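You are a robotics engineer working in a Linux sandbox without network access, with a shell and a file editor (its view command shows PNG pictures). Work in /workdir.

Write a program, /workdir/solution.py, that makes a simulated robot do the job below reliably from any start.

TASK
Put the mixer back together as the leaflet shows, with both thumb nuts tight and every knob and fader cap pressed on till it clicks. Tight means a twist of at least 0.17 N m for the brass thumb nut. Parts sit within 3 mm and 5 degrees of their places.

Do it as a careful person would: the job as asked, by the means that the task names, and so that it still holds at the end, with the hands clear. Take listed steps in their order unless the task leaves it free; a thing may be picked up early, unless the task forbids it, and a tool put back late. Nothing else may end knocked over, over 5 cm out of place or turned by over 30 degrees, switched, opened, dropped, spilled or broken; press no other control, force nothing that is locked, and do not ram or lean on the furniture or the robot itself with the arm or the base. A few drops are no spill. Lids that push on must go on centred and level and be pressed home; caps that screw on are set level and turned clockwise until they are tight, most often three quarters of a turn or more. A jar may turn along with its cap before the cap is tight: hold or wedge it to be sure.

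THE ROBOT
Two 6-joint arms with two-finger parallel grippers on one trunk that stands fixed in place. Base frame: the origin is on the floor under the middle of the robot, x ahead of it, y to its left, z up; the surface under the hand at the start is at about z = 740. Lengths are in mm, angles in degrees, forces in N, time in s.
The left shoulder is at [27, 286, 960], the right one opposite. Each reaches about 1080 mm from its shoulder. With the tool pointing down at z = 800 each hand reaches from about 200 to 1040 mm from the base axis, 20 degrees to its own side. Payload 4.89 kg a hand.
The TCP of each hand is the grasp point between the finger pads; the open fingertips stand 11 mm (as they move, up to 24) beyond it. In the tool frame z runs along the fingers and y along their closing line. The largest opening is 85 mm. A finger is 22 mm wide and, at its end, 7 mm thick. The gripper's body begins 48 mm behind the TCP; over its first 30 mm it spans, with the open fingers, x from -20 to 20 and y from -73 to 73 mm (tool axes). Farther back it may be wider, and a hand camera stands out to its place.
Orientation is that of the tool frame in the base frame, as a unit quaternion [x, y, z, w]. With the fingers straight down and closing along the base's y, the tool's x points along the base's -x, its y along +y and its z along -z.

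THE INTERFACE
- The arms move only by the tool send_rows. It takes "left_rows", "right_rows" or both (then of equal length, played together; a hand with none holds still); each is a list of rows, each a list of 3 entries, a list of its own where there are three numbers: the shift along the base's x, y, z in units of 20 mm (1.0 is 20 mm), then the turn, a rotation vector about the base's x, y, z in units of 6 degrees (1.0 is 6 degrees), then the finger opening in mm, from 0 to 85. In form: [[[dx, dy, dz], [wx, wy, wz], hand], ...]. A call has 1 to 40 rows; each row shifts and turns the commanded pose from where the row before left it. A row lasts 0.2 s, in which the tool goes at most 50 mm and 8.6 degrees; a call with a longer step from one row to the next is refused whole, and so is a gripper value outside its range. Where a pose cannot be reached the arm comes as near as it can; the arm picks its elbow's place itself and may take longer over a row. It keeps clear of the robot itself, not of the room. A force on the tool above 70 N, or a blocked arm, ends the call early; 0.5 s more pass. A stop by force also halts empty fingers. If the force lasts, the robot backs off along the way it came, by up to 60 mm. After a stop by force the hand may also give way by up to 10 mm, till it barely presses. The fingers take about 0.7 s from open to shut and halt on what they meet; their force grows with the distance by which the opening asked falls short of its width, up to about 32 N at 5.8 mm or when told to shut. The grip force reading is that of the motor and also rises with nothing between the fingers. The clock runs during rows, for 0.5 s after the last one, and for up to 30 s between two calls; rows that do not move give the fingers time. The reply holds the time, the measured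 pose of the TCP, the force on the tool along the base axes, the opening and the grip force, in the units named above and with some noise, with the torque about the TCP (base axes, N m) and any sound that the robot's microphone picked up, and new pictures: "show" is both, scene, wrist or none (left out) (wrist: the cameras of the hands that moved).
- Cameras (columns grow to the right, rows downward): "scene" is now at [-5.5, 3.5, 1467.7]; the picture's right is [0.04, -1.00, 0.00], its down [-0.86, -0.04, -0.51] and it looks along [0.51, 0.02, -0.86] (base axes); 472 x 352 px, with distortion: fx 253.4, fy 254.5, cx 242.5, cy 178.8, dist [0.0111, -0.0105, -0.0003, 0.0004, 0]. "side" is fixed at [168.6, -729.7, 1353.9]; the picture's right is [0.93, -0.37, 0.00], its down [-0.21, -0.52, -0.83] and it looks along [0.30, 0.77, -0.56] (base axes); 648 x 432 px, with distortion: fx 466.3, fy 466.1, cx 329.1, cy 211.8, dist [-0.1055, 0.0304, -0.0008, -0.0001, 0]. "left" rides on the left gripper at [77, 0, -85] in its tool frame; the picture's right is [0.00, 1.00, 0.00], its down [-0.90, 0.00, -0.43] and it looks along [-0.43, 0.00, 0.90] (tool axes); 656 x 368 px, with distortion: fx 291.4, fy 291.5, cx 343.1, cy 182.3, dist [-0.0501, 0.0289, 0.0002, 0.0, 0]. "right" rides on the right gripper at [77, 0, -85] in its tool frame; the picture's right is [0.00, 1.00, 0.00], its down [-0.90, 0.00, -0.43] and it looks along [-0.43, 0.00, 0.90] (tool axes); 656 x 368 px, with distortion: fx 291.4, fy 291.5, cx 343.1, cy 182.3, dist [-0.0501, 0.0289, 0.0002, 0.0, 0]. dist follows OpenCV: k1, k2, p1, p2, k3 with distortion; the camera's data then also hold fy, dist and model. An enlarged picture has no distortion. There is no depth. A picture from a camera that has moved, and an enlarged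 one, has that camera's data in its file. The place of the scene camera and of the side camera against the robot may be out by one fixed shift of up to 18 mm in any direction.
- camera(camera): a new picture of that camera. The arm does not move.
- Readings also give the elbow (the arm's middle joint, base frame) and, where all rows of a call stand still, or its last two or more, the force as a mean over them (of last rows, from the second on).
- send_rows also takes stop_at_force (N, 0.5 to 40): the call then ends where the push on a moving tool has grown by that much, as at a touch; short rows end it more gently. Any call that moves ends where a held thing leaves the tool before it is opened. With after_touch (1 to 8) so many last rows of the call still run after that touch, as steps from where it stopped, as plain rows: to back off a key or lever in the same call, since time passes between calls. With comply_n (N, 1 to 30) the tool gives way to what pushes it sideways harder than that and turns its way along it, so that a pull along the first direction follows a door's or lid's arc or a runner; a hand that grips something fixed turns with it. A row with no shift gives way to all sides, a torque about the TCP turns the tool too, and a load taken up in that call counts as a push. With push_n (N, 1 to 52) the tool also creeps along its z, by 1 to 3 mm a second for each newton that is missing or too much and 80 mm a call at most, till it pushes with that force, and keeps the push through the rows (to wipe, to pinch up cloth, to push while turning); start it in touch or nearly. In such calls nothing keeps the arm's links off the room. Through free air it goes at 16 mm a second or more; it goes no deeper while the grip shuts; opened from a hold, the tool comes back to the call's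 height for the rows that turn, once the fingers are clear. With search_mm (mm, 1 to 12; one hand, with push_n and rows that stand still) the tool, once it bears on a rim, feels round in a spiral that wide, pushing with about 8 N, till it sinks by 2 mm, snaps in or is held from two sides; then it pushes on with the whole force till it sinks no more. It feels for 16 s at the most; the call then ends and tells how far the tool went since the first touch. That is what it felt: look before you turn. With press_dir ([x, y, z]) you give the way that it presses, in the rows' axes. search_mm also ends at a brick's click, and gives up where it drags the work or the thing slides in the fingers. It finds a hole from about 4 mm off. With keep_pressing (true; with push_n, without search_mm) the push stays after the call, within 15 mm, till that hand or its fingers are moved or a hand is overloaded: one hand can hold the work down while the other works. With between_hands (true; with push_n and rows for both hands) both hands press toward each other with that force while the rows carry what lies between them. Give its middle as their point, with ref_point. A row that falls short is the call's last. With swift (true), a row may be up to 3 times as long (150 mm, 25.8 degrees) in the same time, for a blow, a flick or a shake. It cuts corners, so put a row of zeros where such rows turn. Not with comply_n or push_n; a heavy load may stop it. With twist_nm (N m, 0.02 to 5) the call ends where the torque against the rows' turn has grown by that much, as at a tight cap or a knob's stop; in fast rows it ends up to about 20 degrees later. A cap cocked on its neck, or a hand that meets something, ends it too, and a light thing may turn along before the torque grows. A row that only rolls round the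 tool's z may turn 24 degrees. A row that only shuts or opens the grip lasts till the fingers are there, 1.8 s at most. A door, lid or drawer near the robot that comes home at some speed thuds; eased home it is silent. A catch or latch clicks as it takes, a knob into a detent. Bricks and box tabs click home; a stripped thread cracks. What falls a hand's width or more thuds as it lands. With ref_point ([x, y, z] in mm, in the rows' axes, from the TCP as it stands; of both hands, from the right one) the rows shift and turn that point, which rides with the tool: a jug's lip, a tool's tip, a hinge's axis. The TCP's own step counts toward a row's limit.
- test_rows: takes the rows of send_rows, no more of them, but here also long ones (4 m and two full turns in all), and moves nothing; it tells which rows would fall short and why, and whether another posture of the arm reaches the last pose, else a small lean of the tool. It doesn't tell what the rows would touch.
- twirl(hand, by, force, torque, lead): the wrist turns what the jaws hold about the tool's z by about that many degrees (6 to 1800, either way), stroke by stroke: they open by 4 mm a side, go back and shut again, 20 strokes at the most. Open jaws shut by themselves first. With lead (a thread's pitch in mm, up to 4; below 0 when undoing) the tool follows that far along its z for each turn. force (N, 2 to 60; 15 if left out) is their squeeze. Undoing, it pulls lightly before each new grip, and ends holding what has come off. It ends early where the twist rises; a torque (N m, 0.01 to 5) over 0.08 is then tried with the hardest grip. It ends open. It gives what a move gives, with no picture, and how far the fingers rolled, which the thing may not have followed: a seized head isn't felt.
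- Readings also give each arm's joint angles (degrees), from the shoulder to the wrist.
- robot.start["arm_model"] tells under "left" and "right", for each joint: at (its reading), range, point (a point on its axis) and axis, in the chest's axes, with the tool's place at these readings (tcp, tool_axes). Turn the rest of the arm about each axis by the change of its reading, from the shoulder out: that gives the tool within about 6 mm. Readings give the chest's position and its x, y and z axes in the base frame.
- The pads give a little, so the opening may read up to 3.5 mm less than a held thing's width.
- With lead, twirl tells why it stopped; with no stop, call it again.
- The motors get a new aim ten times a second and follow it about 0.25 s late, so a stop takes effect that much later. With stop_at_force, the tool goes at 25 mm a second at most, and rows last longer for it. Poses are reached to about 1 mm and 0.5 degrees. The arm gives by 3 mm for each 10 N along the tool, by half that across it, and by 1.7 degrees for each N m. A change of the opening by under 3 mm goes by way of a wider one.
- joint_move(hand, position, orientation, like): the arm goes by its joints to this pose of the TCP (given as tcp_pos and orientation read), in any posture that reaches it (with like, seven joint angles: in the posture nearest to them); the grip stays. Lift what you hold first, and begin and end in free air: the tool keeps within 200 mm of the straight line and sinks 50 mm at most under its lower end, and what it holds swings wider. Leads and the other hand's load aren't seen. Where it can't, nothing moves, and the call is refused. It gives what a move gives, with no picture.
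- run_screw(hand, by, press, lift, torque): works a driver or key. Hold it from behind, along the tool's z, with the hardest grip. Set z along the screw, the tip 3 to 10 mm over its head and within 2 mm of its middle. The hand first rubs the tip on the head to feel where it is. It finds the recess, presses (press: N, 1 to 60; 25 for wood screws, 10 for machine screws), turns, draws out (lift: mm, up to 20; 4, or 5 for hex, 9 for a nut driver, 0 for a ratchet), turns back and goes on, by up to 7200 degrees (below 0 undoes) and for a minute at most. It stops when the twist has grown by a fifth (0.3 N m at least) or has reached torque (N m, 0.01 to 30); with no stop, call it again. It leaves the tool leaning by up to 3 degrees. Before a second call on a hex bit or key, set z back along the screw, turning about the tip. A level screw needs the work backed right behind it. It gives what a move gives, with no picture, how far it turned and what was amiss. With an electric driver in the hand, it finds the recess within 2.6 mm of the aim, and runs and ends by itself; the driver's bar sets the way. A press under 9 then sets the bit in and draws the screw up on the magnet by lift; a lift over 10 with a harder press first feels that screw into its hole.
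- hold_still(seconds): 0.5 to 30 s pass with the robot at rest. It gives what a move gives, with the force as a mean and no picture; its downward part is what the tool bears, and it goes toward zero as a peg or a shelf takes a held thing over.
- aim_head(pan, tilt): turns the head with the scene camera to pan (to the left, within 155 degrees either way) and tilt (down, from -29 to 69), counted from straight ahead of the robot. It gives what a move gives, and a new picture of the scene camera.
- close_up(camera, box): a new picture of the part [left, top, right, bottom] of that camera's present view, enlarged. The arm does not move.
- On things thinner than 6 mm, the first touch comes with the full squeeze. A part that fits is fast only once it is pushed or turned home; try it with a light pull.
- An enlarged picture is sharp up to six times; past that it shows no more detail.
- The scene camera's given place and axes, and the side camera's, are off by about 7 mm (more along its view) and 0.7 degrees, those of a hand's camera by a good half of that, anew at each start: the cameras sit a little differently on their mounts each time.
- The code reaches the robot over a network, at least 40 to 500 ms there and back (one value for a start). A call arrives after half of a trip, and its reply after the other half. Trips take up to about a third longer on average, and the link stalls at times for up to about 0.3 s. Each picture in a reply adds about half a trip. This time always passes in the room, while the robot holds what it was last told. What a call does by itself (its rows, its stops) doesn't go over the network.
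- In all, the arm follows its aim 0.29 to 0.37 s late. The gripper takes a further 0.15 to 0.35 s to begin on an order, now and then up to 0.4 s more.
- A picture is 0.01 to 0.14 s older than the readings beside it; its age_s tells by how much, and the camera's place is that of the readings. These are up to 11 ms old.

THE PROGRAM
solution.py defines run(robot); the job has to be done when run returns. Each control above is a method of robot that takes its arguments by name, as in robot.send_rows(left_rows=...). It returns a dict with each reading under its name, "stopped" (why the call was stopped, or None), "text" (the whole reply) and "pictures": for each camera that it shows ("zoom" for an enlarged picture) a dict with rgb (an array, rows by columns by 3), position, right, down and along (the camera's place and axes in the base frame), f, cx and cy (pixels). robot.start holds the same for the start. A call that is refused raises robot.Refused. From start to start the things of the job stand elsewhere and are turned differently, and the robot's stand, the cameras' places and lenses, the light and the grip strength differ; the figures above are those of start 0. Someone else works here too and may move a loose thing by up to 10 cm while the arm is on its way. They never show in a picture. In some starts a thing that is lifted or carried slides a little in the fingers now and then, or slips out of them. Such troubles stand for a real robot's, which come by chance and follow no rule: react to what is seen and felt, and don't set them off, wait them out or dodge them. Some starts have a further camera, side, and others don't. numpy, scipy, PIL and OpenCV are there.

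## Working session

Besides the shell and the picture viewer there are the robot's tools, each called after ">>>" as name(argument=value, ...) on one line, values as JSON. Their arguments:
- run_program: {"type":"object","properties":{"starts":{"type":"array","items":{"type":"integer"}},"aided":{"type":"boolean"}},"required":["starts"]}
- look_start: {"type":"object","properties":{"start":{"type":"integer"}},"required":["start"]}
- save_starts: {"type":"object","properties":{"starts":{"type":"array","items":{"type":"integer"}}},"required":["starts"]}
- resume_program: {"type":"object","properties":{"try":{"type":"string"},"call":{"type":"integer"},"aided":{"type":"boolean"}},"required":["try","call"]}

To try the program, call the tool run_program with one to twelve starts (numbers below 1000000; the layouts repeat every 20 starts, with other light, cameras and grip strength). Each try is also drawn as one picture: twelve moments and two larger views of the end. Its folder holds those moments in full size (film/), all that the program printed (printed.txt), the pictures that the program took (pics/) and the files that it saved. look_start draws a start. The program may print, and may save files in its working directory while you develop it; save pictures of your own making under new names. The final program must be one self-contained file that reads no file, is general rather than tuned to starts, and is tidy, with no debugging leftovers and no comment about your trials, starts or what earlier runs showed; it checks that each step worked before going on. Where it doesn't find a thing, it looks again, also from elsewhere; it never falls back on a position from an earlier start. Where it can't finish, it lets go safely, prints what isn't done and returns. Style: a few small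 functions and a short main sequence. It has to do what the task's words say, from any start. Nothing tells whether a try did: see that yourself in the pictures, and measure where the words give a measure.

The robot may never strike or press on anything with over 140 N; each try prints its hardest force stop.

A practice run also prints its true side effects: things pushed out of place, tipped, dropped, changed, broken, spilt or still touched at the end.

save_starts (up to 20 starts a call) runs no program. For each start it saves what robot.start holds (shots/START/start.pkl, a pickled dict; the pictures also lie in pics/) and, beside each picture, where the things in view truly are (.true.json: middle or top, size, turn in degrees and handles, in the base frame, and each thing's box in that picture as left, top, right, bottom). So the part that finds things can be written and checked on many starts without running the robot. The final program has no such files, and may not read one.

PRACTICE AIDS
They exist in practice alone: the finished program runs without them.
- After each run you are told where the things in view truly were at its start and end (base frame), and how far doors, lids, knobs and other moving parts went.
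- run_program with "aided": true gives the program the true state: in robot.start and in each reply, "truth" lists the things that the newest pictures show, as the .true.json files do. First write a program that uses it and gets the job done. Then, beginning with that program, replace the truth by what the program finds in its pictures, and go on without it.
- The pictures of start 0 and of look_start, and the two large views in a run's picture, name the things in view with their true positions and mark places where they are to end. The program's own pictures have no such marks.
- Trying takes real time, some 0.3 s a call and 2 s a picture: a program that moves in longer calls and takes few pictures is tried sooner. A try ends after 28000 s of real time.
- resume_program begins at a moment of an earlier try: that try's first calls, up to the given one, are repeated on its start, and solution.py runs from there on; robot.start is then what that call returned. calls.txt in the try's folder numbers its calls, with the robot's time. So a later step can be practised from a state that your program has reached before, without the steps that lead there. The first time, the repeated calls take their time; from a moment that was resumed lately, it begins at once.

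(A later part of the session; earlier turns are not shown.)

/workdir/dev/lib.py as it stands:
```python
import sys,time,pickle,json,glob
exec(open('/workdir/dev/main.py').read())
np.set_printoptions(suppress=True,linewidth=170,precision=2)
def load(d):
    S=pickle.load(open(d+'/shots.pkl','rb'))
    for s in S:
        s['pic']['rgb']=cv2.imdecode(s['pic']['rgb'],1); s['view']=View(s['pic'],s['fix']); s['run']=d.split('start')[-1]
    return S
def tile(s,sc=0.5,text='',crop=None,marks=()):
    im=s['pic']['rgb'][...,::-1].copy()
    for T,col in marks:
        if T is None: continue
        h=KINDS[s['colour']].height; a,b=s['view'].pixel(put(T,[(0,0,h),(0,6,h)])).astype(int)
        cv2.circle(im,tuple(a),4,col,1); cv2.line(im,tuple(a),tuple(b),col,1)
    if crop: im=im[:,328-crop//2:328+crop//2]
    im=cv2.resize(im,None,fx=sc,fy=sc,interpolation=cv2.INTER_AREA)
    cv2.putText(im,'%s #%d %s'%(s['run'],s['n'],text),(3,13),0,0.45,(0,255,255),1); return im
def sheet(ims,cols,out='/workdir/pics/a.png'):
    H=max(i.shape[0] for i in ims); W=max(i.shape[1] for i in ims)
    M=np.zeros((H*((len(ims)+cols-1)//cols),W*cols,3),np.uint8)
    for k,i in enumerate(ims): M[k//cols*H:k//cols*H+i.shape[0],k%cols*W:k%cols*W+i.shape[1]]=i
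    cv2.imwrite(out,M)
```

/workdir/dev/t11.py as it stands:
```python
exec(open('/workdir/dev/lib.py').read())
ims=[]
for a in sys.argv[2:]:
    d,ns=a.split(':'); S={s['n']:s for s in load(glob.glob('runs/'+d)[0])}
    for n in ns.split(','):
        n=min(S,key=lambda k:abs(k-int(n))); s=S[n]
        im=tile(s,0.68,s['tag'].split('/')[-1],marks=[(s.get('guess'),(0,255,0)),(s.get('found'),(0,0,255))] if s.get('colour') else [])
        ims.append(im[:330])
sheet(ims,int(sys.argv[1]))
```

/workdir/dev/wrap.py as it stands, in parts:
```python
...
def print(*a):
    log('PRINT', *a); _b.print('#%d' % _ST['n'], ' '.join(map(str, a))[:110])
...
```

View /workdir/pics/a.png

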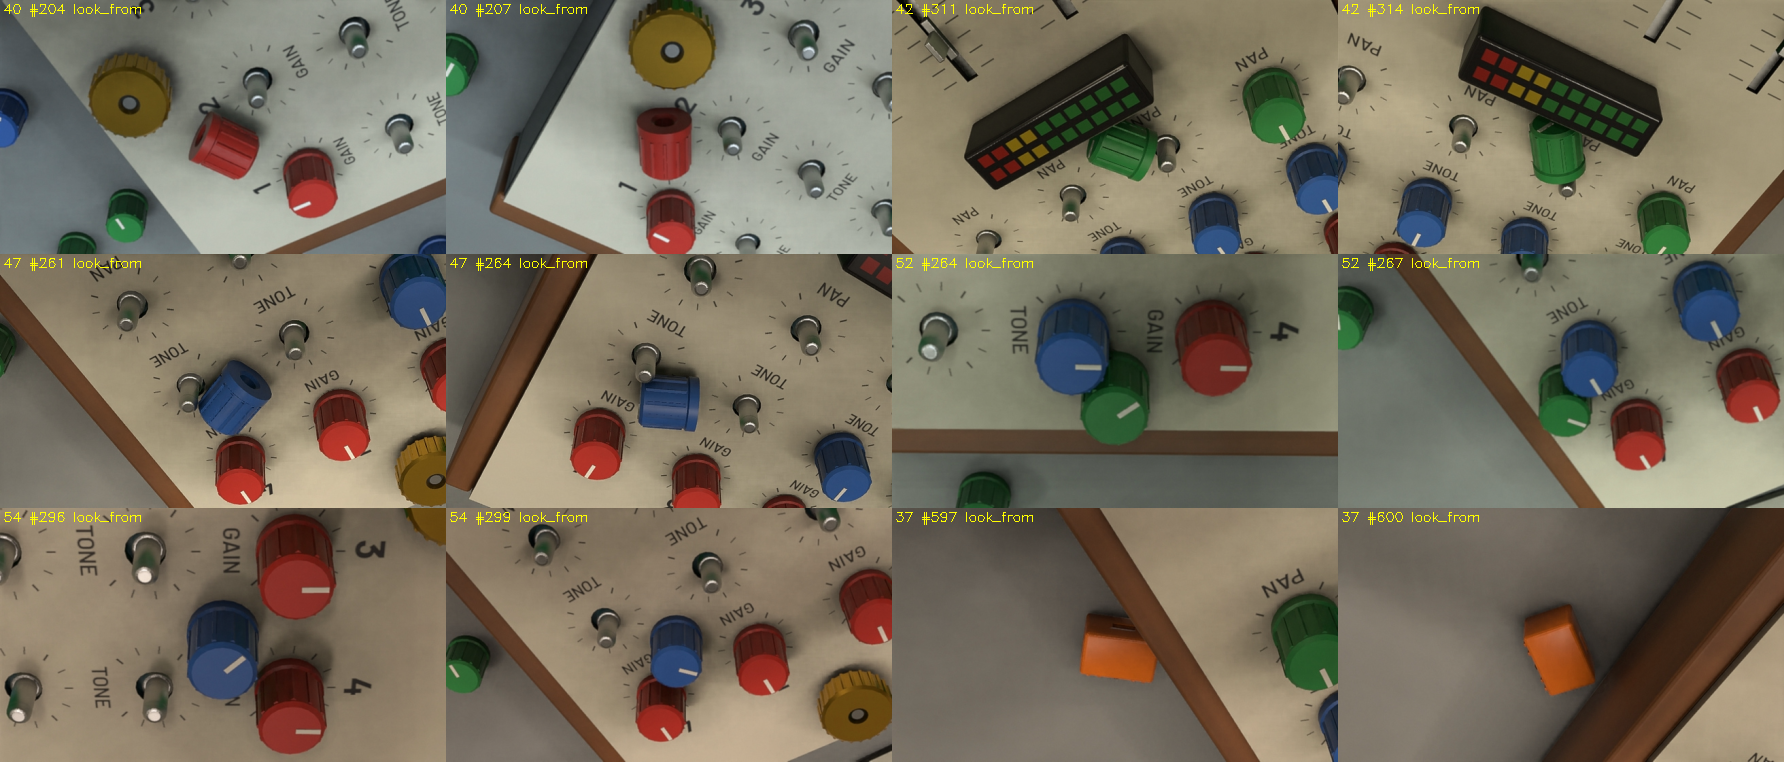

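```bash
cd /workdir; grep -n -m3 -B5 "blue knob: the fingers did not close" runs/017_start43/log.txt | cut -c1-190; echo; sed -n 132,150p runs/017_start49/log.txt | cut -c1-150; echo; sed -n 483,530p runs/017_start40/log.txt | cut -c1-150; grep -n "70" runs/017_start40/log.txt | grep -i "above\|70 N" | cut -c1-250
```

```text
411-1291 2636.3 examine blue [812.2 -39.7 748.4   8.5]
412-1303 2652.5 match_part [811.8 -29.5 748.4][-90.  90.   0.] 
413-1304 2656.0 plan Grasp right blue at [811.8 -29.5 748.4][-90.  90.   0.] tool [-90.  60.   0.] w17 goal None 
414-1306 2661.7     ['move', '_send2'] {'stop_at_force': 8} [809.3, -69.7, 866.1] F [-0.2, -0.7, -0.3] w 28.4  
415-1307 2663.2     ['move', '_send2'] {'stop_at_force': 8} [804.5, -71.0, 852.3] F [0.5, 0.4, -0.1] w 28.4  
416:1308 2664.4 PRINT The blue knob: the fingers did not close on it
--
418-1312 2669.6 examine blue [812.2 -38.4 749. ]
419-1324 2686.0 match_part [811.8 -29.8 748.4][-90.  90.   0.] 
420-1324 2686.0 plan Grasp right blue at [811.8 -29.8 748.4][-90.  90.   0.] tool [-90.  60.   0.] w17 goal None 
421-1326 2694.6     ['move', '_send2'] {'stop_at_force': 8} [809.3, -68.3, 866.5] F [-0.1, 0.3, -0.6] w 28.7  
422-1327 2696.1     ['move', '_send2'] {'stop_at_force': 8} [805.5, -70.0, 855.3] F [-0.7, -1.1, 0.0] w 28.7  
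423:1328 2697.5 PRINT The blue knob: the fingers did not close on it
--
425-1332 2702.5 examine blue [811.9 -38.4 749. ]
426-1344 2719.0 match_part [811.9 -29.8 748.4][-90.  90.   0.] 
427-1344 2719.0 plan Grasp right blue at [811.9 -29.8 748.4][-90.  90.   0.] tool [-90.  60.   0.] w17 goal None 
428-1346 2727.4     ['move', '_send2'] {'stop_at_force': 8} [808.2, -68.8, 866.4] F [0.1, -0.8, 0.2] w 28.3  
429-1347 2728.9     ['move', '_send2'] {'stop_at_force': 8} [804.1, -68.7, 854.3] F [0.0, -0.3, 0.1] w 28.3  
430:1348 2730.2 PRINT The blue knob: the fingers did not close on it

 319 1012.0 INJECT [522.4  36.2 845.2][-9.4  0.3 -0.1]
 320 1013.9 PRINT The red knob: it has slipped out of the fingers
 324 1019.1 scan (array([523.1,  35.2]), 0, -15) 13 br0 re1 bl4 gr4 or2 wh2 1607
 324 1019.1 examine red [485.2 181.1 795.8]
 336 1040.5 match_part None 
 336 1040.5 examine red [496.3 -50.6 748.8]
 348 1066.5 match_part [495.1 -51.  739.8][-138.    0.    0.] 
 351 1075.4 scan (array([510.6, 215.4]), 0, -15) 14 br0 re2 bl4 gr4 or2 wh2 1607
 354 1080.4 scan (array([320.6, 215.4]), 0, -15) 14 br0 re2 bl4 gr4 or2 wh2 1607
 357 1085.7 scan (array([320.6, -94.6]), 0, -15) 14 br0 re2 bl4 gr4 or2 wh2 1607
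 360 1090.7 scan (array([510.6, -94.6]), 0, -15) 14 br0 re2 bl4 gr4 or2 wh2 1607
 363 1095.4 scan (array([690.6, -94.6]), 0, -15) 14 br0 re2 bl4 gr4 or2 wh2 1718
 366 1101.2 scan (array([690.6, 215.4]), 0, -15) 14 br0 re2 bl4 gr4 or2 wh2 1869
 369 1105.9 scan (array([510.6, 445.4]), 0, -15) 14 br0 re2 bl4 gr4 or2 wh2 2004
 372 1112.3 scan (array([523.1,  35.2]), 60, 5) 14 br0 re2 bl4 gr4 or2 wh2 2021
 375 1117.0 scan (array([510.6, 215.4]), 60, 5) 14 br0 re2 bl4 gr4 or2 wh2 2021
 375 1117.0 examine red [487.1 180.9 795.8]
 387 1139.5 match_part None 
 390 1147.0 scan (array([320.6, 215.4]), 60, 5) 14 br0 re2 bl4 gr4 or2 wh2 2021

1129 2279.2 INJECT [363.3 -34.5 847. ][75.2  0.   0.3]
1130 2280.7 PRINT The blue knob: it has slipped out of the fingers
1134 2287.8 scan (array([363.3, -34.7]), 0, -15) 11 br0 re2 bl0 gr4 or2 wh3 284
1134 2287.8 examine blue [346.7 -64.8 796. ]
1146 2304.7 match_part [354.1 -60.7 795.4][-150.   90.    0.] 
1146 2304.7 plan Grasp right blue at [354.1 -60.7 795.4][-150.   90.    0.] tool [30.  0.  0.] w17 goal None 
1148 2312.4     ['move', '_send2'] {'stop_at_force': 8} [345.8, -65.4, 838.3] F [0.3, 0.2, 0.3] w 28.5  {'stops so far': '1, the hardest at 70 N'}
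1149 2314.1     ['move', '_send2'] {'stop_at_force': 8} [346.7, -65.3, 812.5] F [0.1, -0.5, -0.9] w 28.5  {'stops so far': '1, the hardest at 70 N'}
1150 2315.4 take None w 16.6 held [-8.6 -0.  17.2][-165.    89.7   15. ]
1150 2315.4 free_spot [ 342.7 -205.7  748.4][-90.  90.   0.] 
1153 2322.3     ['move', '_send2'] {'stop_at_force': 4} [342.0, -213.8, 765.2] F [0.6, 0.4, 0.4] w 16.6 stopped in row 6 (right hand): the force on th
1154 2323.8 examine blue [ 342.7 -215.6  748.4    8.5]
1166 2343.1 match_part [ 343.5 -205.   748.4][-90.  90.   0.] 
1167 2346.7 plan Grasp right blue at [ 343.5 -205.   748.4][-90.  90.   0.] tool [-90.  60.   0.] w17 goal None 
1169 2358.3     ['move', '_send2'] {'stop_at_force': 8} [343.3, -231.7, 787.9] F [-0.2, -0.5, 0.6] w 28.6  {'stops so far': '1, the hardest at 70 N'}
1170 2360.2     ['move', '_send2'] {'stop_at_force': 8} [343.4, -231.4, 763.4] F [-0.3, 0.8, 0.1] w 28.6  {'stops so far': '1, the hardest at 70 N'}
1171 2361.5 take None w 17.2 held [ 1.1 -0.  29.8][ 0.1 30.1  0.2]
1171 2361.5 free_spot [ 342.7 -214.7  740. ][90.  0.  0.] 
1174 2373.7     ['move', '_send2'] {'stop_at_force': 4} [343.1, -228.9, 768.4] F [-0.6, -0.4, 0.4] w 16.8 stopped in row 6 (right hand): the force on 
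1175 2375.0 examine blue [ 342.7 -214.7  749.9    8.5]
1187 2388.2 match_part [ 343.9 -215.5  740. ][42.  0.  0.] 
1188 2391.6 plan Grasp right blue at [ 343.9 -215.5  740. ][42.  0.  0.] tool [-90.  -0.   0.] w17 goal [367.1 -22.7 787. ][179.4  -0.   -0. ] 
1190 2398.6 measure [ 343.4 -216.   740. ][47.9  0.   0. ] blue off [-0.7  0.   0. ][5.9 0.  0. ]
1191 2401.8     ['move', '_send2'] {'stop_at_force': 8} [342.7, -216.1, 793.0] F [0.1, 0.8, 0.5] w 28.8  {'stops so far': '1, the hardest at 70 N'}
1192 2403.7     ['move', '_send2'] {'stop_at_force': 8} [344.0, -216.5, 768.2] F [-0.4, -0.5, -0.7] w 28.8  {'stops so far': '1, the hardest at 70 N'}
1193 2405.0 take None w 16.6 held [ 0.8 -0.  28.2][-132.     0.    -0.5]
1195 2410.2 measure [369.8 -21.9 818.1][-179.5    0.3   -0.2] blue off [-1.8 -1.4  0. ][0.8 0.  0. ]
1199 2415.9     ['move', '_send2'] {'stop_at_force': 10} [366.1, -23.0, 816.2] F [-0.1, 0.8, -1.3] w 16.6 stopped in row 9 (right hand): the force on 
1199 2415.9 press_on None 
1202 2418.7 measure [367.5 -22.1 787. ][179.9  -0.   -0. ] blue off [-0.4 -0.6 -0. ][0.5 0.  0. ]
1202 2418.7 confirm None 
1202 2418.7 fit_part None =========== blue [57.  43.5]
1202 2418.7 plan Grasp right green at [282.2 -89.8 740. ][104.2   0.    0. ] tool [-15.8  -0.    0. ] w17 goal [481.4   9.2 787. ][179.4  -0.   -0. ] 
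1204 2423.3 measure [282.6 -91.2 740. ][104.4   0.    0. ] green off [-1.5  0.   0. ][0.3 0.  0. ]
1205 2426.5     ['move', '_send2'] {'stop_at_force': 8} [282.1, -91.6, 793.0] F [0.2, 0.1, -0.3] w 28.8  {'stops so far': '1, the hardest at 70 N'}
1206 2428.2     ['move', '_send2'] {'stop_at_force': 8} [282.9, -91.5, 768.9] F [0.1, -0.2, -1.0] w 28.8  {'stops so far': '1, the hardest at 70 N'}
1207 2429.5 take None w 17.1 held [ 0.4 -0.  29. ][-119.7    0.3    0. ]
1209 2433.8 measure [482.9   9.2 816.9][179.4   0.2  -0.3] green off [-1.  -0.1  0. ][ 0.2  0.  -0. ]
1211 2437.9     ['move', '_send2'] {'stop_at_force': 10} [481.2, 9.8, 816.9] F [1.1, 0.0, 1.0] w 17.1 stopped in row 10 (right hand): the force on the
1211 2437.9 press_on None 
1214 2440.3 measure [481.7   9.9 787. ][-179.1   -0.    -0. ] green off [-0.3 -0.8  0. ][1.5 0.  0. ]
1214 2440.3 confirm None 
1214 2440.3 fit_part None =========== green [-57.   10.5]
1214 2440.3 plan Grasp right green at [ 559.5 -202.3  740. ][-134.    0.    0.] tool [-26.  -0.   0.] w17 goal [443.5   9.5 787. ][179.4  -0.   -0. ] 
1216 2445.3 measure [ 560.1 -203.6  740. ][-134.3    0.     0. ] green off [0.5 1.2 0. ][-0.2  0.   0. ]
1217 2448.5     ['move', '_send2'] {'stop_at_force': 8} [560.9, -203.6, 793.7] F [0.7, 0.3, 0.0] w 29.8  {'stops so far': '1, the hardest at 70 N'}
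1218 2450.4     ['move', '_send2'] {'stop_at_force': 8} [560.5, -204.7, 767.9] F [-0.8, -0.2, 0.8] w 29.8  {'stops so far': '1, the hardest at 70 N'}
1219 2451.7 take None w 17.7 held [ 0.8  0.1 27.9][107.9   0.4   0.1]
358: 863 1820.0     ['move', '_send2'] {'stop_at_force': 8} [454.3, -76.6, 817.9] F [0.4, -1.2, 0.5] w 28.1 stopped in row 6 (right hand): the force on the tool passed its limit at 70 N (the readings are from after the stop); the commande {'stops so 
364: 881 1849.5     ['move', '_send2'] {'stop_at_force': 8} [453.2, -74.7, 838.3] F [-0.4, -0.3, -0.4] w 29.2  {'stops so far': '1, the hardest at 70 N'}
365: 882 1851.2     ['move', '_send2'] {'stop_at_force': 8} [454.0, -74.7, 823.4] F [-0.3, -0.1, 1.0] w 29.2 stopped in row 5 (right hand): the force on the tool changed by as much as was asked; the commanded pose now lies on the row's lin {'stops so
371: 900 1880.8     ['move', '_send2'] {'stop_at_force': 8} [454.2, -74.7, 839.2] F [1.2, 0.0, 0.2] w 29.1  {'stops so far': '1, the hardest at 70 N'}
372: 901 1882.6     ['move', '_send2'] {'stop_at_force': 8} [453.8, -74.6, 823.4] F [1.2, -1.1, 1.2] w 29.1 stopped in row 6 (right hand): the force on the tool changed by as much as was asked; the commanded pose now lies on the row's lin {'stops so 
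378: 919 1912.6     ['move', '_send2'] {'stop_at_force': 8} [453.5, -74.9, 838.2] F [0.0, 0.2, -0.8] w 28.3  {'stops so far': '1, the hardest at 70 N'}
379: 920 1914.2     ['move', '_send2'] {'stop_at_force': 8} [453.9, -74.5, 823.5] F [-0.6, 0.3, 0.7] w 28.3 stopped in row 5 (right hand): the force on the tool changed by as much as was asked; the commanded pose now lies on the row's lin {'stops so 
385: 938 1943.3     ['move', '_send2'] {'stop_at_force': 8} [453.5, -74.9, 838.4] F [-0.8, -0.2, -0.5] w 29.4  {'stops so far': '1, the hardest at 70 N'}
386: 939 1945.0     ['move', '_send2'] {'stop_at_force': 8} [454.2, -75.4, 823.6] F [-0.1, 0.2, 1.3] w 29.4 stopped in row 5 (right hand): the force on the tool changed by as much as was asked; the commanded pose now lies on the row's lin {'stops so 
392: 957 1977.2     ['move', '_send2'] {'stop_at_force': 8} [454.0, -74.8, 838.7] F [0.9, -0.2, 0.1] w 29.2  {'stops so far': '1, the hardest at 70 N'}
393: 958 1978.9     ['move', '_send2'] {'stop_at_force': 8} [454.0, -75.0, 823.5] F [0.3, -0.5, 1.6] w 29.2 stopped in row 6 (right hand): the force on the tool changed by as much as was asked; the commanded pose now lies on the row's lin {'stops so 
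399: 976 2008.3     ['move', '_send2'] {'stop_at_force': 8} [453.7, -75.4, 839.0] F [0.4, -0.2, 1.2] w 28.3  {'stops so far': '1, the hardest at 70 N'}
400: 977 2010.0     ['move', '_send2'] {'stop_at_force': 8} [453.7, -74.2, 823.6] F [-1.0, -0.5, 1.9] w 28.3 stopped in row 6 (right hand): the force on the tool changed by as much as was asked; the commanded pose now lies on the row's lin {'stops so
406: 995 2038.8     ['move', '_send2'] {'stop_at_force': 8} [453.5, -75.1, 838.9] F [0.7, -0.6, 0.4] w 29.2  {'stops so far': '1, the hardest at 70 N'}
407: 996 2040.6     ['move', '_send2'] {'stop_at_force': 8} [453.7, -75.2, 823.6] F [-0.2, 1.0, 0.6] w 29.2 stopped in row 6 (right hand): the force on the tool changed by as much as was asked; the commanded pose now lies on the row's lin {'stops so 
413:1014 2071.9     ['move', '_send2'] {'stop_at_force': 8} [453.0, -75.5, 838.5] F [0.2, -0.4, 0.5] w 30.2  {'stops so far': '1, the hardest at 70 N'}
414:1015 2073.7     ['move', '_send2'] {'stop_at_force': 8} [453.5, -75.7, 823.5] F [0.1, 0.7, 1.1] w 30.2 stopped in row 6 (right hand): the force on the tool changed by as much as was asked; the commanded pose now lies on the row's lin {'stops so f
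420:1033 2105.8     ['move', '_send2'] {'stop_at_force': 8} [453.7, -75.1, 838.1] F [0.1, -0.4, 0.0] w 29.0  {'stops so far': '1, the hardest at 70 N'}
421:1034 2107.5     ['move', '_send2'] {'stop_at_force': 8} [453.7, -74.9, 823.3] F [0.6, 0.2, 1.3] w 28.8 stopped in row 5 (right hand): the force on the tool changed by as much as was asked; the commanded pose now lies on the row's lin {'stops so f
427:1052 2137.4     ['move', '_send2'] {'stop_at_force': 8} [454.3, -74.9, 838.8] F [0.5, -0.1, -0.4] w 29.3  {'stops so far': '1, the hardest at 70 N'}
428:1053 2139.2     ['move', '_send2'] {'stop_at_force': 8} [453.9, -74.1, 823.6] F [0.6, 0.0, 0.6] w 29.3 stopped in row 6 (right hand): the force on the tool changed by as much as was asked; the commanded pose now lies on the row's lin {'stops so f
434:1071 2168.4     ['move', '_send2'] {'stop_at_force': 8} [454.0, -75.4, 839.2] F [0.4, 0.1, -0.2] w 30.1  {'stops so far': '1, the hardest at 70 N'}
435:1072 2170.2     ['move', '_send2'] {'stop_at_force': 8} [453.8, -74.3, 823.6] F [0.0, 1.4, 1.7] w 30.1 stopped in row 6 (right hand): the force on the tool changed by as much as was asked; the commanded pose now lies on the row's lin {'stops so f
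440:1076 2181.5     ['move', '_send2'] {'stop_at_force': 8} [626.6, -146.6, 792.7] F [0.8, 0.5, 0.5] w 30.1  {'stops so far': '1, the hardest at 70 N'}
441:1077 2183.2     ['move', '_send2'] {'stop_at_force': 8} [626.2, -145.6, 768.7] F [0.0, -0.9, 0.3] w 30.1  {'stops so far': '1, the hardest at 70 N'}
444:1082 2194.1     ['move', '_send2'] {'stop_at_force': 10} [480.0, -24.2, 816.6] F [0.9, -0.1, 3.6] w 16.9  {'heard': 'snap', 'stops so far': '1, the hardest at 70 N'}
451:1088 2203.4     ['move', '_send2'] {'stop_at_force': 8} [584.1, -34.6, 792.7] F [-0.7, -1.2, 0.1] w 28.8  {'stops so far': '1, the hardest at 70 N'}
452:1089 2205.1     ['move', '_send2'] {'stop_at_force': 8} [584.1, -34.9, 768.7] F [-0.2, 0.1, -0.2] w 28.8  {'stops so far': '1, the hardest at 70 N'}
455:1097 2218.3     ['move', '_send2'] {'stop_at_force': 10} [442.6, -25.4, 816.6] F [-3.5, -4.0, 6.2] w 16.7  {'heard': 'snap', 'stops so far': '1, the hardest at 70 N'}
462:1103 2227.1     ['move', '_send2'] {'stop_at_force': 8} [425.0, -158.7, 792.6] F [-0.7, 0.6, -0.3] w 28.9  {'stops so far': '1, the hardest at 70 N'}
463:1104 2228.8     ['move', '_send2'] {'stop_at_force': 8} [424.5, -159.7, 768.8] F [0.2, 0.5, -0.7] w 28.9  {'stops so far': '1, the hardest at 70 N'}
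466:1110 2240.2     ['move', '_send2'] {'stop_at_force': 10} [403.7, -23.0, 816.6] F [0.1, 0.7, -1.1] w 17.6 stopped in row 9 (right hand): the force on the tool changed by as much as was asked; the commanded pose now lies on the row's lin {'heard': 
473:1116 2250.4     ['move', '_send2'] {'stop_at_force': 8} [224.5, -263.4, 795.2] F [-0.5, 0.3, -0.8] w 28.3  {'stops so far': '1, the hardest at 70 N'}
474:1117 2252.3     ['move', '_send2'] {'stop_at_force': 8} [224.3, -263.3, 768.4] F [-0.2, -0.4, 0.1] w 28.3  {'stops so far': '1, the hardest at 70 N'}
477:1121 2260.6     ['move', '_send2'] {'stop_at_force': 4} [325.1, -306.8, 768.5] F [0.5, -0.4, -0.3] w 17.1 stopped in row 6 (right hand): the force on the tool changed by as much as was asked; the commanded pose now lies on the row's lin {'stops s
480:1126 2270.3     ['move', '_send2'] {'stop_at_force': 8} [318.5, -306.7, 793.0] F [1.0, -0.1, 1.2] w 29.2  {'stops so far': '1, the hardest at 70 N'}
481:1127 2272.0     ['move', '_send2'] {'stop_at_force': 8} [318.7, -306.9, 768.0] F [-0.3, -0.1, -0.6] w 29.2  {'stops so far': '1, the hardest at 70 N'}
489:1148 2312.4     ['move', '_send2'] {'stop_at_force': 8} [345.8, -65.4, 838.3] F [0.3, 0.2, 0.3] w 28.5  {'stops so far': '1, the hardest at 70 N'}
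490:1149 2314.1     ['move', '_send2'] {'stop_at_force': 8} [346.7, -65.3, 812.5] F [0.1, -0.5, -0.9] w 28.5  {'stops so far': '1, the hardest at 70 N'}
493:1153 2322.3     ['move', '_send2'] {'stop_at_force': 4} [342.0, -213.8, 765.2] F [0.6, 0.4, 0.4] w 16.6 stopped in row 6 (right hand): the force on the tool changed by as much as was asked; the commanded pose now lies on the row's lin {'stops so 
497:1169 2358.3     ['move', '_send2'] {'stop_at_force': 8} [343.3, -231.7, 787.9] F [-0.2, -0.5, 0.6] w 28.6  {'stops so far': '1, the hardest at 70 N'}
498:1170 2360.2     ['move', '_send2'] {'stop_at_force': 8} [343.4, -231.4, 763.4] F [-0.3, 0.8, 0.1] w 28.6  {'stops so far': '1, the hardest at 70 N'}
501:1174 2373.7     ['move', '_send2'] {'stop_at_force': 4} [343.1, -228.9, 768.4] F [-0.6, -0.4, 0.4] w 16.8 stopped in row 6 (right hand): the force on the tool changed by as much as was asked; the commanded pose now lies on the row's lin {'stops s
506:1191 2401.8     ['move', '_send2'] {'stop_at_force': 8} [342.7, -216.1, 793.0] F [0.1, 0.8, 0.5] w 28.8  {'stops so far': '1, the hardest at 70 N'}
507:1192 2403.7     ['move', '_send2'] {'stop_at_force': 8} [344.0, -216.5, 768.2] F [-0.4, -0.5, -0.7] w 28.8  {'stops so far': '1, the hardest at 70 N'}
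510:1199 2415.9     ['move', '_send2'] {'stop_at_force': 10} [366.1, -23.0, 816.2] F [-0.1, 0.8, -1.3] w 16.6 stopped in row 9 (right hand): the force on the tool changed by as much as was asked; the commanded pose now lies on the row's lin {'heard':
517:1205 2426.5     ['move', '_send2'] {'stop_at_force': 8} [282.1, -91.6, 793.0] F [0.2, 0.1, -0.3] w 28.8  {'stops so far': '1, the hardest at 70 N'}
518:1206 2428.2     ['move', '_send2'] {'stop_at_force': 8} [282.9, -91.5, 768.9] F [0.1, -0.2, -1.0] w 28.8  {'stops so far': '1, the hardest at 70 N'}
521:1211 2437.9     ['move', '_send2'] {'stop_at_force': 10} [481.2, 9.8, 816.9] F [1.1, 0.0, 1.0] w 17.1 stopped in row 10 (right hand): the force on the tool changed by as much as was asked; the commanded pose now lies on the row's li {'heard': 'sn
528:1217 2448.5     ['move', '_send2'] {'stop_at_force': 8} [560.9, -203.6, 793.7] F [0.7, 0.3, 0.0] w 29.8  {'stops so far': '1, the hardest at 70 N'}
529:1218 2450.4     ['move', '_send2'] {'stop_at_force': 8} [560.5, -204.7, 767.9] F [-0.8, -0.2, 0.8] w 29.8  {'stops so far': '1, the hardest at 70 N'}
532:1223 2459.2     ['move', '_send2'] {'stop_at_force': 10} [445.0, 8.6, 827.4] F [0.9, 0.5, 0.8] w 17.7 stopped in row 6 (right hand): the force on the tool changed by as much as was asked; the commanded pose now lies on the row's lin {'stops so fa
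533:1224 2463.3     ['press_on', '_send2'] {'push_n': 15, 'search_mm': 4} [442.9, 6.6, 815.5] F [-0.3, 0.0, 0.5] w 17.7 stopped in row 1 (right hand): it sank and bears again, or is held from two sides; the commanded pose is now the measured one {'th
540:1230 2472.6     ['move', '_send2'] {'stop_at_force': 8} [497.7, -180.2, 793.0] F [-0.2, 0.2, 0.3] w 30.0  {'stops so far': '1, the hardest at 70 N'}
541:1231 2474.5     ['move', '_send2'] {'stop_at_force': 8} [497.5, -180.4, 767.7] F [-0.4, -0.1, -0.1] w 30.0  {'stops so far': '1, the hardest at 70 N'}
544:1237 2486.5     ['move', '_send2'] {'stop_at_force': 10} [404.2, 10.2, 815.7] F [-0.7, -0.4, 3.8] w 16.9  {'heard': 'snap', 'stops so far': '1, the hardest at 70 N'}
551:1243 2498.6     ['move', '_send2'] {'stop_at_force': 8} [488.8, -144.3, 793.6] F [0.3, -0.9, 0.9] w 28.5  {'stops so far': '1, the hardest at 70 N'}
552:1244 2500.5     ['move', '_send2'] {'stop_at_force': 8} [489.8, -145.4, 767.2] F [0.0, -0.6, 0.3] w 28.5  {'stops so far': '1, the hardest at 70 N'}
555:1249 2509.9     ['move', '_send2'] {'stop_at_force': 10} [366.4, 9.8, 815.0] F [2.1, -5.1, 5.8] w 16.4  {'heard': 'snap', 'stops so far': '1, the hardest at 70 N'}
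562:1255 2518.3     ['move', '_send2'] {'stop_at_force': 8} [578.7, -3.1, 794.5] F [-0.3, 0.0, 0.4] w 25.0  {'stops so far': '1, the hardest at 70 N'}
563:1256 2520.2     ['move', '_send2'] {'stop_at_force': 8} [578.4, -2.7, 768.6] F [0.7, 0.3, 0.3] w 25.0  {'stops so far': '1, the hardest at 70 N'}
568:1262 2534.3     ['move', '_send2'] {'stop_at_force': 4} [571.1, -138.0, 768.7] F [-0.2, -1.3, 1.0] w 12.9 stopped in row 6 (right hand): the force on the tool changed by as much as was asked; the commanded pose now lies on the row's lin {'stops s
571:1267 2541.0     ['move', '_send2'] {'stop_at_force': 8} [573.3, -138.2, 791.6] F [-0.2, 0.0, 0.4] w 24.8  {'stops so far': '1, the hardest at 70 N'}
572:1268 2542.7     ['move', '_send2'] {'stop_at_force': 8} [571.4, -137.4, 768.5] F [0.0, 0.6, 0.5] w 24.8  {'stops so far': '1, the hardest at 70 N'}
577:1274 2556.5     ['move', '_send2'] {'stop_at_force': 4} [571.5, -138.4, 768.2] F [-0.1, 0.0, -0.6] w 13.2 stopped in row 6 (right hand): the force on the tool changed by as much as was asked; the commanded pose now lies on the row's lin {'stops s
580:1279 2563.8     ['move', '_send2'] {'stop_at_force': 8} [571.1, -137.8, 793.2] F [-0.7, 0.0, 0.0] w 25.2  {'stops so far': '1, the hardest at 70 N'}
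581:1280 2565.7     ['move', '_send2'] {'stop_at_force': 8} [572.0, -138.2, 768.2] F [-0.5, 1.0, -0.2] w 25.2  {'stops so far': '1, the hardest at 70 N'}
586:1286 2579.6     ['move', '_send2'] {'stop_at_force': 4} [573.2, -138.9, 768.3] F [-0.1, 0.3, -0.1] w 12.8 stopped in row 6 (right hand): the force on the tool changed by as much as was asked; the commanded pose now lies on the row's lin {'stops s
589:1291 2586.5     ['move', '_send2'] {'stop_at_force': 8} [570.9, -137.3, 791.7] F [0.6, -0.2, 1.1] w 25.2  {'stops so far': '1, the hardest at 70 N'}
590:1292 2588.2     ['move', '_send2'] {'stop_at_force': 8} [572.6, -138.2, 768.6] F [-0.8, 0.3, -1.2] w 25.2  {'stops so far': '1, the hardest at 70 N'}
593:1297 2597.5     ['move', '_send2'] {'stop_at_force': 10} [481.6, 82.6, 823.2] F [-1.2, -1.8, 0.4] w 12.7 stopped in row 9 (right hand): the force on the tool changed by as much as was asked; the commanded pose now lies on the row's lin {'stops so
594:1298 2600.8     ['press_on', '_send2'] {'push_n': 15, 'search_mm': 4} [480.8, 81.5, 816.5] F [0.0, -0.8, -0.1] w 12.7 stopped in row 1 (right hand): it sank and bears again, or is held from two sides; the commanded pose is now the measured one {'
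595:1299 2602.7     ['move', '_send2'] {'stop_at_force': 25} [481.1, 81.7, 816.2] F [-5.4, -5.7, 24.0] w 13.0  {'heard': 'snap', 'stops so far': '1, the hardest at 70 N'}
602:1305 2612.8     ['move', '_send2'] {'stop_at_force': 8} [430.5, -202.9, 792.3] F [0.3, -1.1, -0.4] w 25.1  {'stops so far': '1, the hardest at 70 N'}
603:1306 2614.5     ['move', '_send2'] {'stop_at_force': 8} [430.6, -201.8, 768.3] F [0.3, 0.3, -1.0] w 25.1  {'stops so far': '1, the hardest at 70 N'}
606:1312 2625.5     ['move', '_send2'] {'stop_at_force': 10} [443.3, 93.2, 817.3] F [-1.0, -1.9, 7.3] w 12.7  {'stops so far': '1, the hardest at 70 N'}
607:1313 2627.4     ['move', '_send2'] {'stop_at_force': 25} [443.1, 94.0, 812.3] F [-4.0, -4.9, 17.5] w 12.7  {'heard': 'snap', 'stops so far': '1, the hardest at 70 N'}
614:1319 2637.1     ['move', '_send2'] {'stop_at_force': 8} [261.3, -225.7, 795.4] F [0.7, 0.3, -0.8] w 36.4  {'stops so far': '1, the hardest at 70 N'}
615:1320 2639.0     ['move', '_send2'] {'stop_at_force': 8} [260.3, -226.5, 769.6] F [0.1, 0.0, 0.0] w 36.4  {'stops so far': '1, the hardest at 70 N'}
618:1323 2643.3     ['move', '_send2'] {} [265.5, -217.5, 827.1] F [0.2, 0.8, -0.5] w 0.0 stopped in row 3 (right hand): the held thing left the tool; the commanded pose is now the measured one {'stops so far': '1, the hardest at 70 N'}
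624:1342 2677.9     ['move', '_send2'] {'stop_at_force': 8} [327.1, -176.2, 793.4] F [0.5, -0.2, -0.1] w 25.2  {'stops so far': '1, the hardest at 70 N'}
625:1343 2679.8     ['move', '_send2'] {'stop_at_force': 8} [328.0, -176.6, 768.7] F [-0.2, -0.1, -0.5] w 25.2  {'stops so far': '1, the hardest at 70 N'}
627:1345 2686.1     ['move', '_send2'] {} [384.2, 7.6, 847.5] F [0.3, 1.0, -0.6] w 0.0 stopped in row 21 (right hand): the held thing left the tool; the commanded pose is now the measured one {'stops so far': '1, the hardest at 70 N'}
666:1481 2896.3     ['move', '_send2'] {'stop_at_force': 8} [229.5, 32.0, 792.9] F [-0.1, -0.2, 0.4] w 25.5  {'stops so far': '1, the hardest at 70 N'}
667:1482 2898.0     ['move', '_send2'] {'stop_at_force': 8} [227.5, 31.8, 767.7] F [0.6, -0.3, 0.1] w 25.5  {'stops so far': '1, the hardest at 70 N'}
670:1487 2909.0     ['move', '_send2'] {'stop_at_force': 10} [367.3, 89.7, 816.6] F [-0.7, -0.7, 6.9] w 13.0  {'stops so far': '1, the hardest at 70 N'}
671:1488 2910.9     ['move', '_send2'] {'stop_at_force': 25} [367.0, 89.6, 813.0] F [-4.3, -5.8, 25.4] w 13.0  {'heard': 'snap', 'stops so far': '1, the hardest at 70 N'}
```

```bash
cd /workdir; sed -n 1303,1310p runs/017_start43/calls.txt | cut -c1-260; grep -h -A2 "tool \[-[0-9. ]* 60\." runs/017_start*/log.txt | grep -E "plan|stop_at_force" | cut -c1-150 | awk '/plan/{p=$0;n=0;next}{n++; if(n==2)print substr(p,13,90) " => " substr($0,58,30)}' | sort -u | awk -F'at ' '!s[substr($2,1,4)]++' | head -30; python3 -c "
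import pickle
s=pickle.load(open('shots/0/start.pkl','rb')); m=s['arm_model']['right']
for k in m: print(k,m[k])"; python3 dev/t11.py 4 017_start40:1258,1270,1282,1294 017_start49:327,330,333,336 017_start53:207,210,213,216
```

```text
1303 2652.5 s close_up
1304 2656.0 s send_rows
1305 2660.9 s send_rows
1306 2661.7 s send_rows
1307 2663.2 s send_rows
1308 2664.4 s send_rows
1309 2665.9 s send_rows
1310 2668.8 s send_rows
 plan Grasp right green at [ 336.8 -124.   747.9][-90.  90.   0.] tool [-90.  60.   0.] w1 => [337.2, -151.9, 762.0] F [-0.2
 plan Grasp right green at [ 582.8 -125.8  757.1][ 6. -0.  0.] tool [-99.  60.   0.] w17 g => [579.8, -144.6, 762.3] F [0.5,
 plan Grasp right green at [595.5 -94.  747.9][-102.   90.    0.] tool [-102.   60.    0.] => [589.9, -120.9, 762.5] F [0.6,
plan Grasp right blue at [ 343.5 -205.   748.4][-90.  90.   0.] tool [-90.  60.   0.] w17  => 343.4, -231.4, 763.4] F [-0.3,
plan Grasp right blue at [ 433.5 -191.   748.1][-90.  90.   0.] tool [-90.  60.   0.] w17  => 433.9, -219.9, 761.9] F [-0.6,
plan Grasp right blue at [475.1  51.6 756.9][ 6. -0.  0.] tool [-84.  60.  -0.] w17 goal N => 478.1, 32.5, 763.1] F [-0.3, 0
plan Grasp right blue at [478.1 -26.7 748.3][-90.  90.   0.] tool [-90.  60.   0.] w17 goa => 478.7, -55.1, 763.6] F [-0.4, 
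plan Grasp right blue at [557.7 -90.9 747.7][-84.  90.   0.] tool [-84.  60.  -0.] w17 goa => 562.3, -118.8, 761.8] F [0.3, 
plan Grasp right blue at [559.9  10.8 748.1][-66.  90.   0.] tool [-66.  60.  -0.] w17 goa => 570.3, -12.9, 762.4] F [0.3, -
plan Grasp right blue at [811.1 -29.4 748.4][-90.  90.   0.] tool [-90.  60.   0.] w17 goa => 804.4, -67.8, 858.1] F [-0.2, 
plan Grasp right blue at [812.  -29.5 748.4][-90.  90.   0.] tool [-90.  60.   0.] w17 goa => 805.4, -70.5, 855.7] F [-0.4, 
plan Grasp right brass at [ 597.4 -160.8  751.5][-78.  90.   0.] tool [-78.  60.  -0.] w24 => 603.7, -186.7, 763.0] F [0.2, 
plan Grasp right brass at [ 609.2 -173.2  753.5][24. -0.  0.] tool [-81.  60.  -0.] w24 go => 611.2, -188.1, 762.9] F [0.3, 
plan Grasp right green at [529.3   6.4 747.7][-90.  90.   0.] tool [-90.  60.   0.] w17 go => 529.7, -21.0, 761.4] F [-0.3, 
plan Grasp right orange at [ 443.1 -100.4  755.4][150.  -0.   0.] tool [-120.   60.    0.] => 435.6, -113.4, 762.3] F [0.9, 
plan Grasp right orange at [444.3 -91.  746. ][-90.  90.   0.] tool [-90.  60.   0.] w23 g => 444.6, -118.4, 762.9] F [0.3, 
plan Grasp right red at [415.7 -52.3 748.2][-60.  90.   0.] tool [-60.  60.   0.] w17 goal => 429.2, -77.1, 763.6] F [0.3, 0
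plan Grasp right red at [516.2 -68.4 748.3][-60.  90.   0.] tool [-60.  60.   0.] w17 goal => 529.5, -92.3, 763.0] F [-0.5, 
plan Grasp right white at [520.3 -57.6 745.8][-90.  90.   0.] tool [-90.  60.   0.] w23 go => 520.0, -84.9, 762.4] F [0.5, -
at [9.74, 0.64, 0.0, 98.68, 99.33, 90.0, 9.74]
range [[-170.0, 170.0], [-95.0, 112.0], [0.0, 0.0], [2.0, 164.0], [-66.0, 273.0], [-170.0, 170.0], [-175.0, 175.0]]
point [[60.0, -420.0, 0.0], [36.6, -284.0, 0.0], [36.6, -284.0, 0.0], [63.5, -412.3, 425.0], [444.7, -346.8, 361.5], [423.2, -221.7, 361.5], [521.8, -204.7, 261.5]]
axis [[0.0, 0.0, 1.0], [-0.1692, 0.9856, 0.0], [0.0, 0.0, 0.0], [-0.1692, 0.9856, 0.0], [0.1692, -0.9856, 0.0], [-0.9856, -0.1692, 0.0], [0.0, 0.0001, -1.0]]
slides [False, False, False, False, False, False, False]
tcp [521.8, -204.7, 119.4]
tool_axes [[-1.0, 0.0, 0.0], [0.0, 1.0, 0.0001], [0.0, 0.0001, -1.0]]
```

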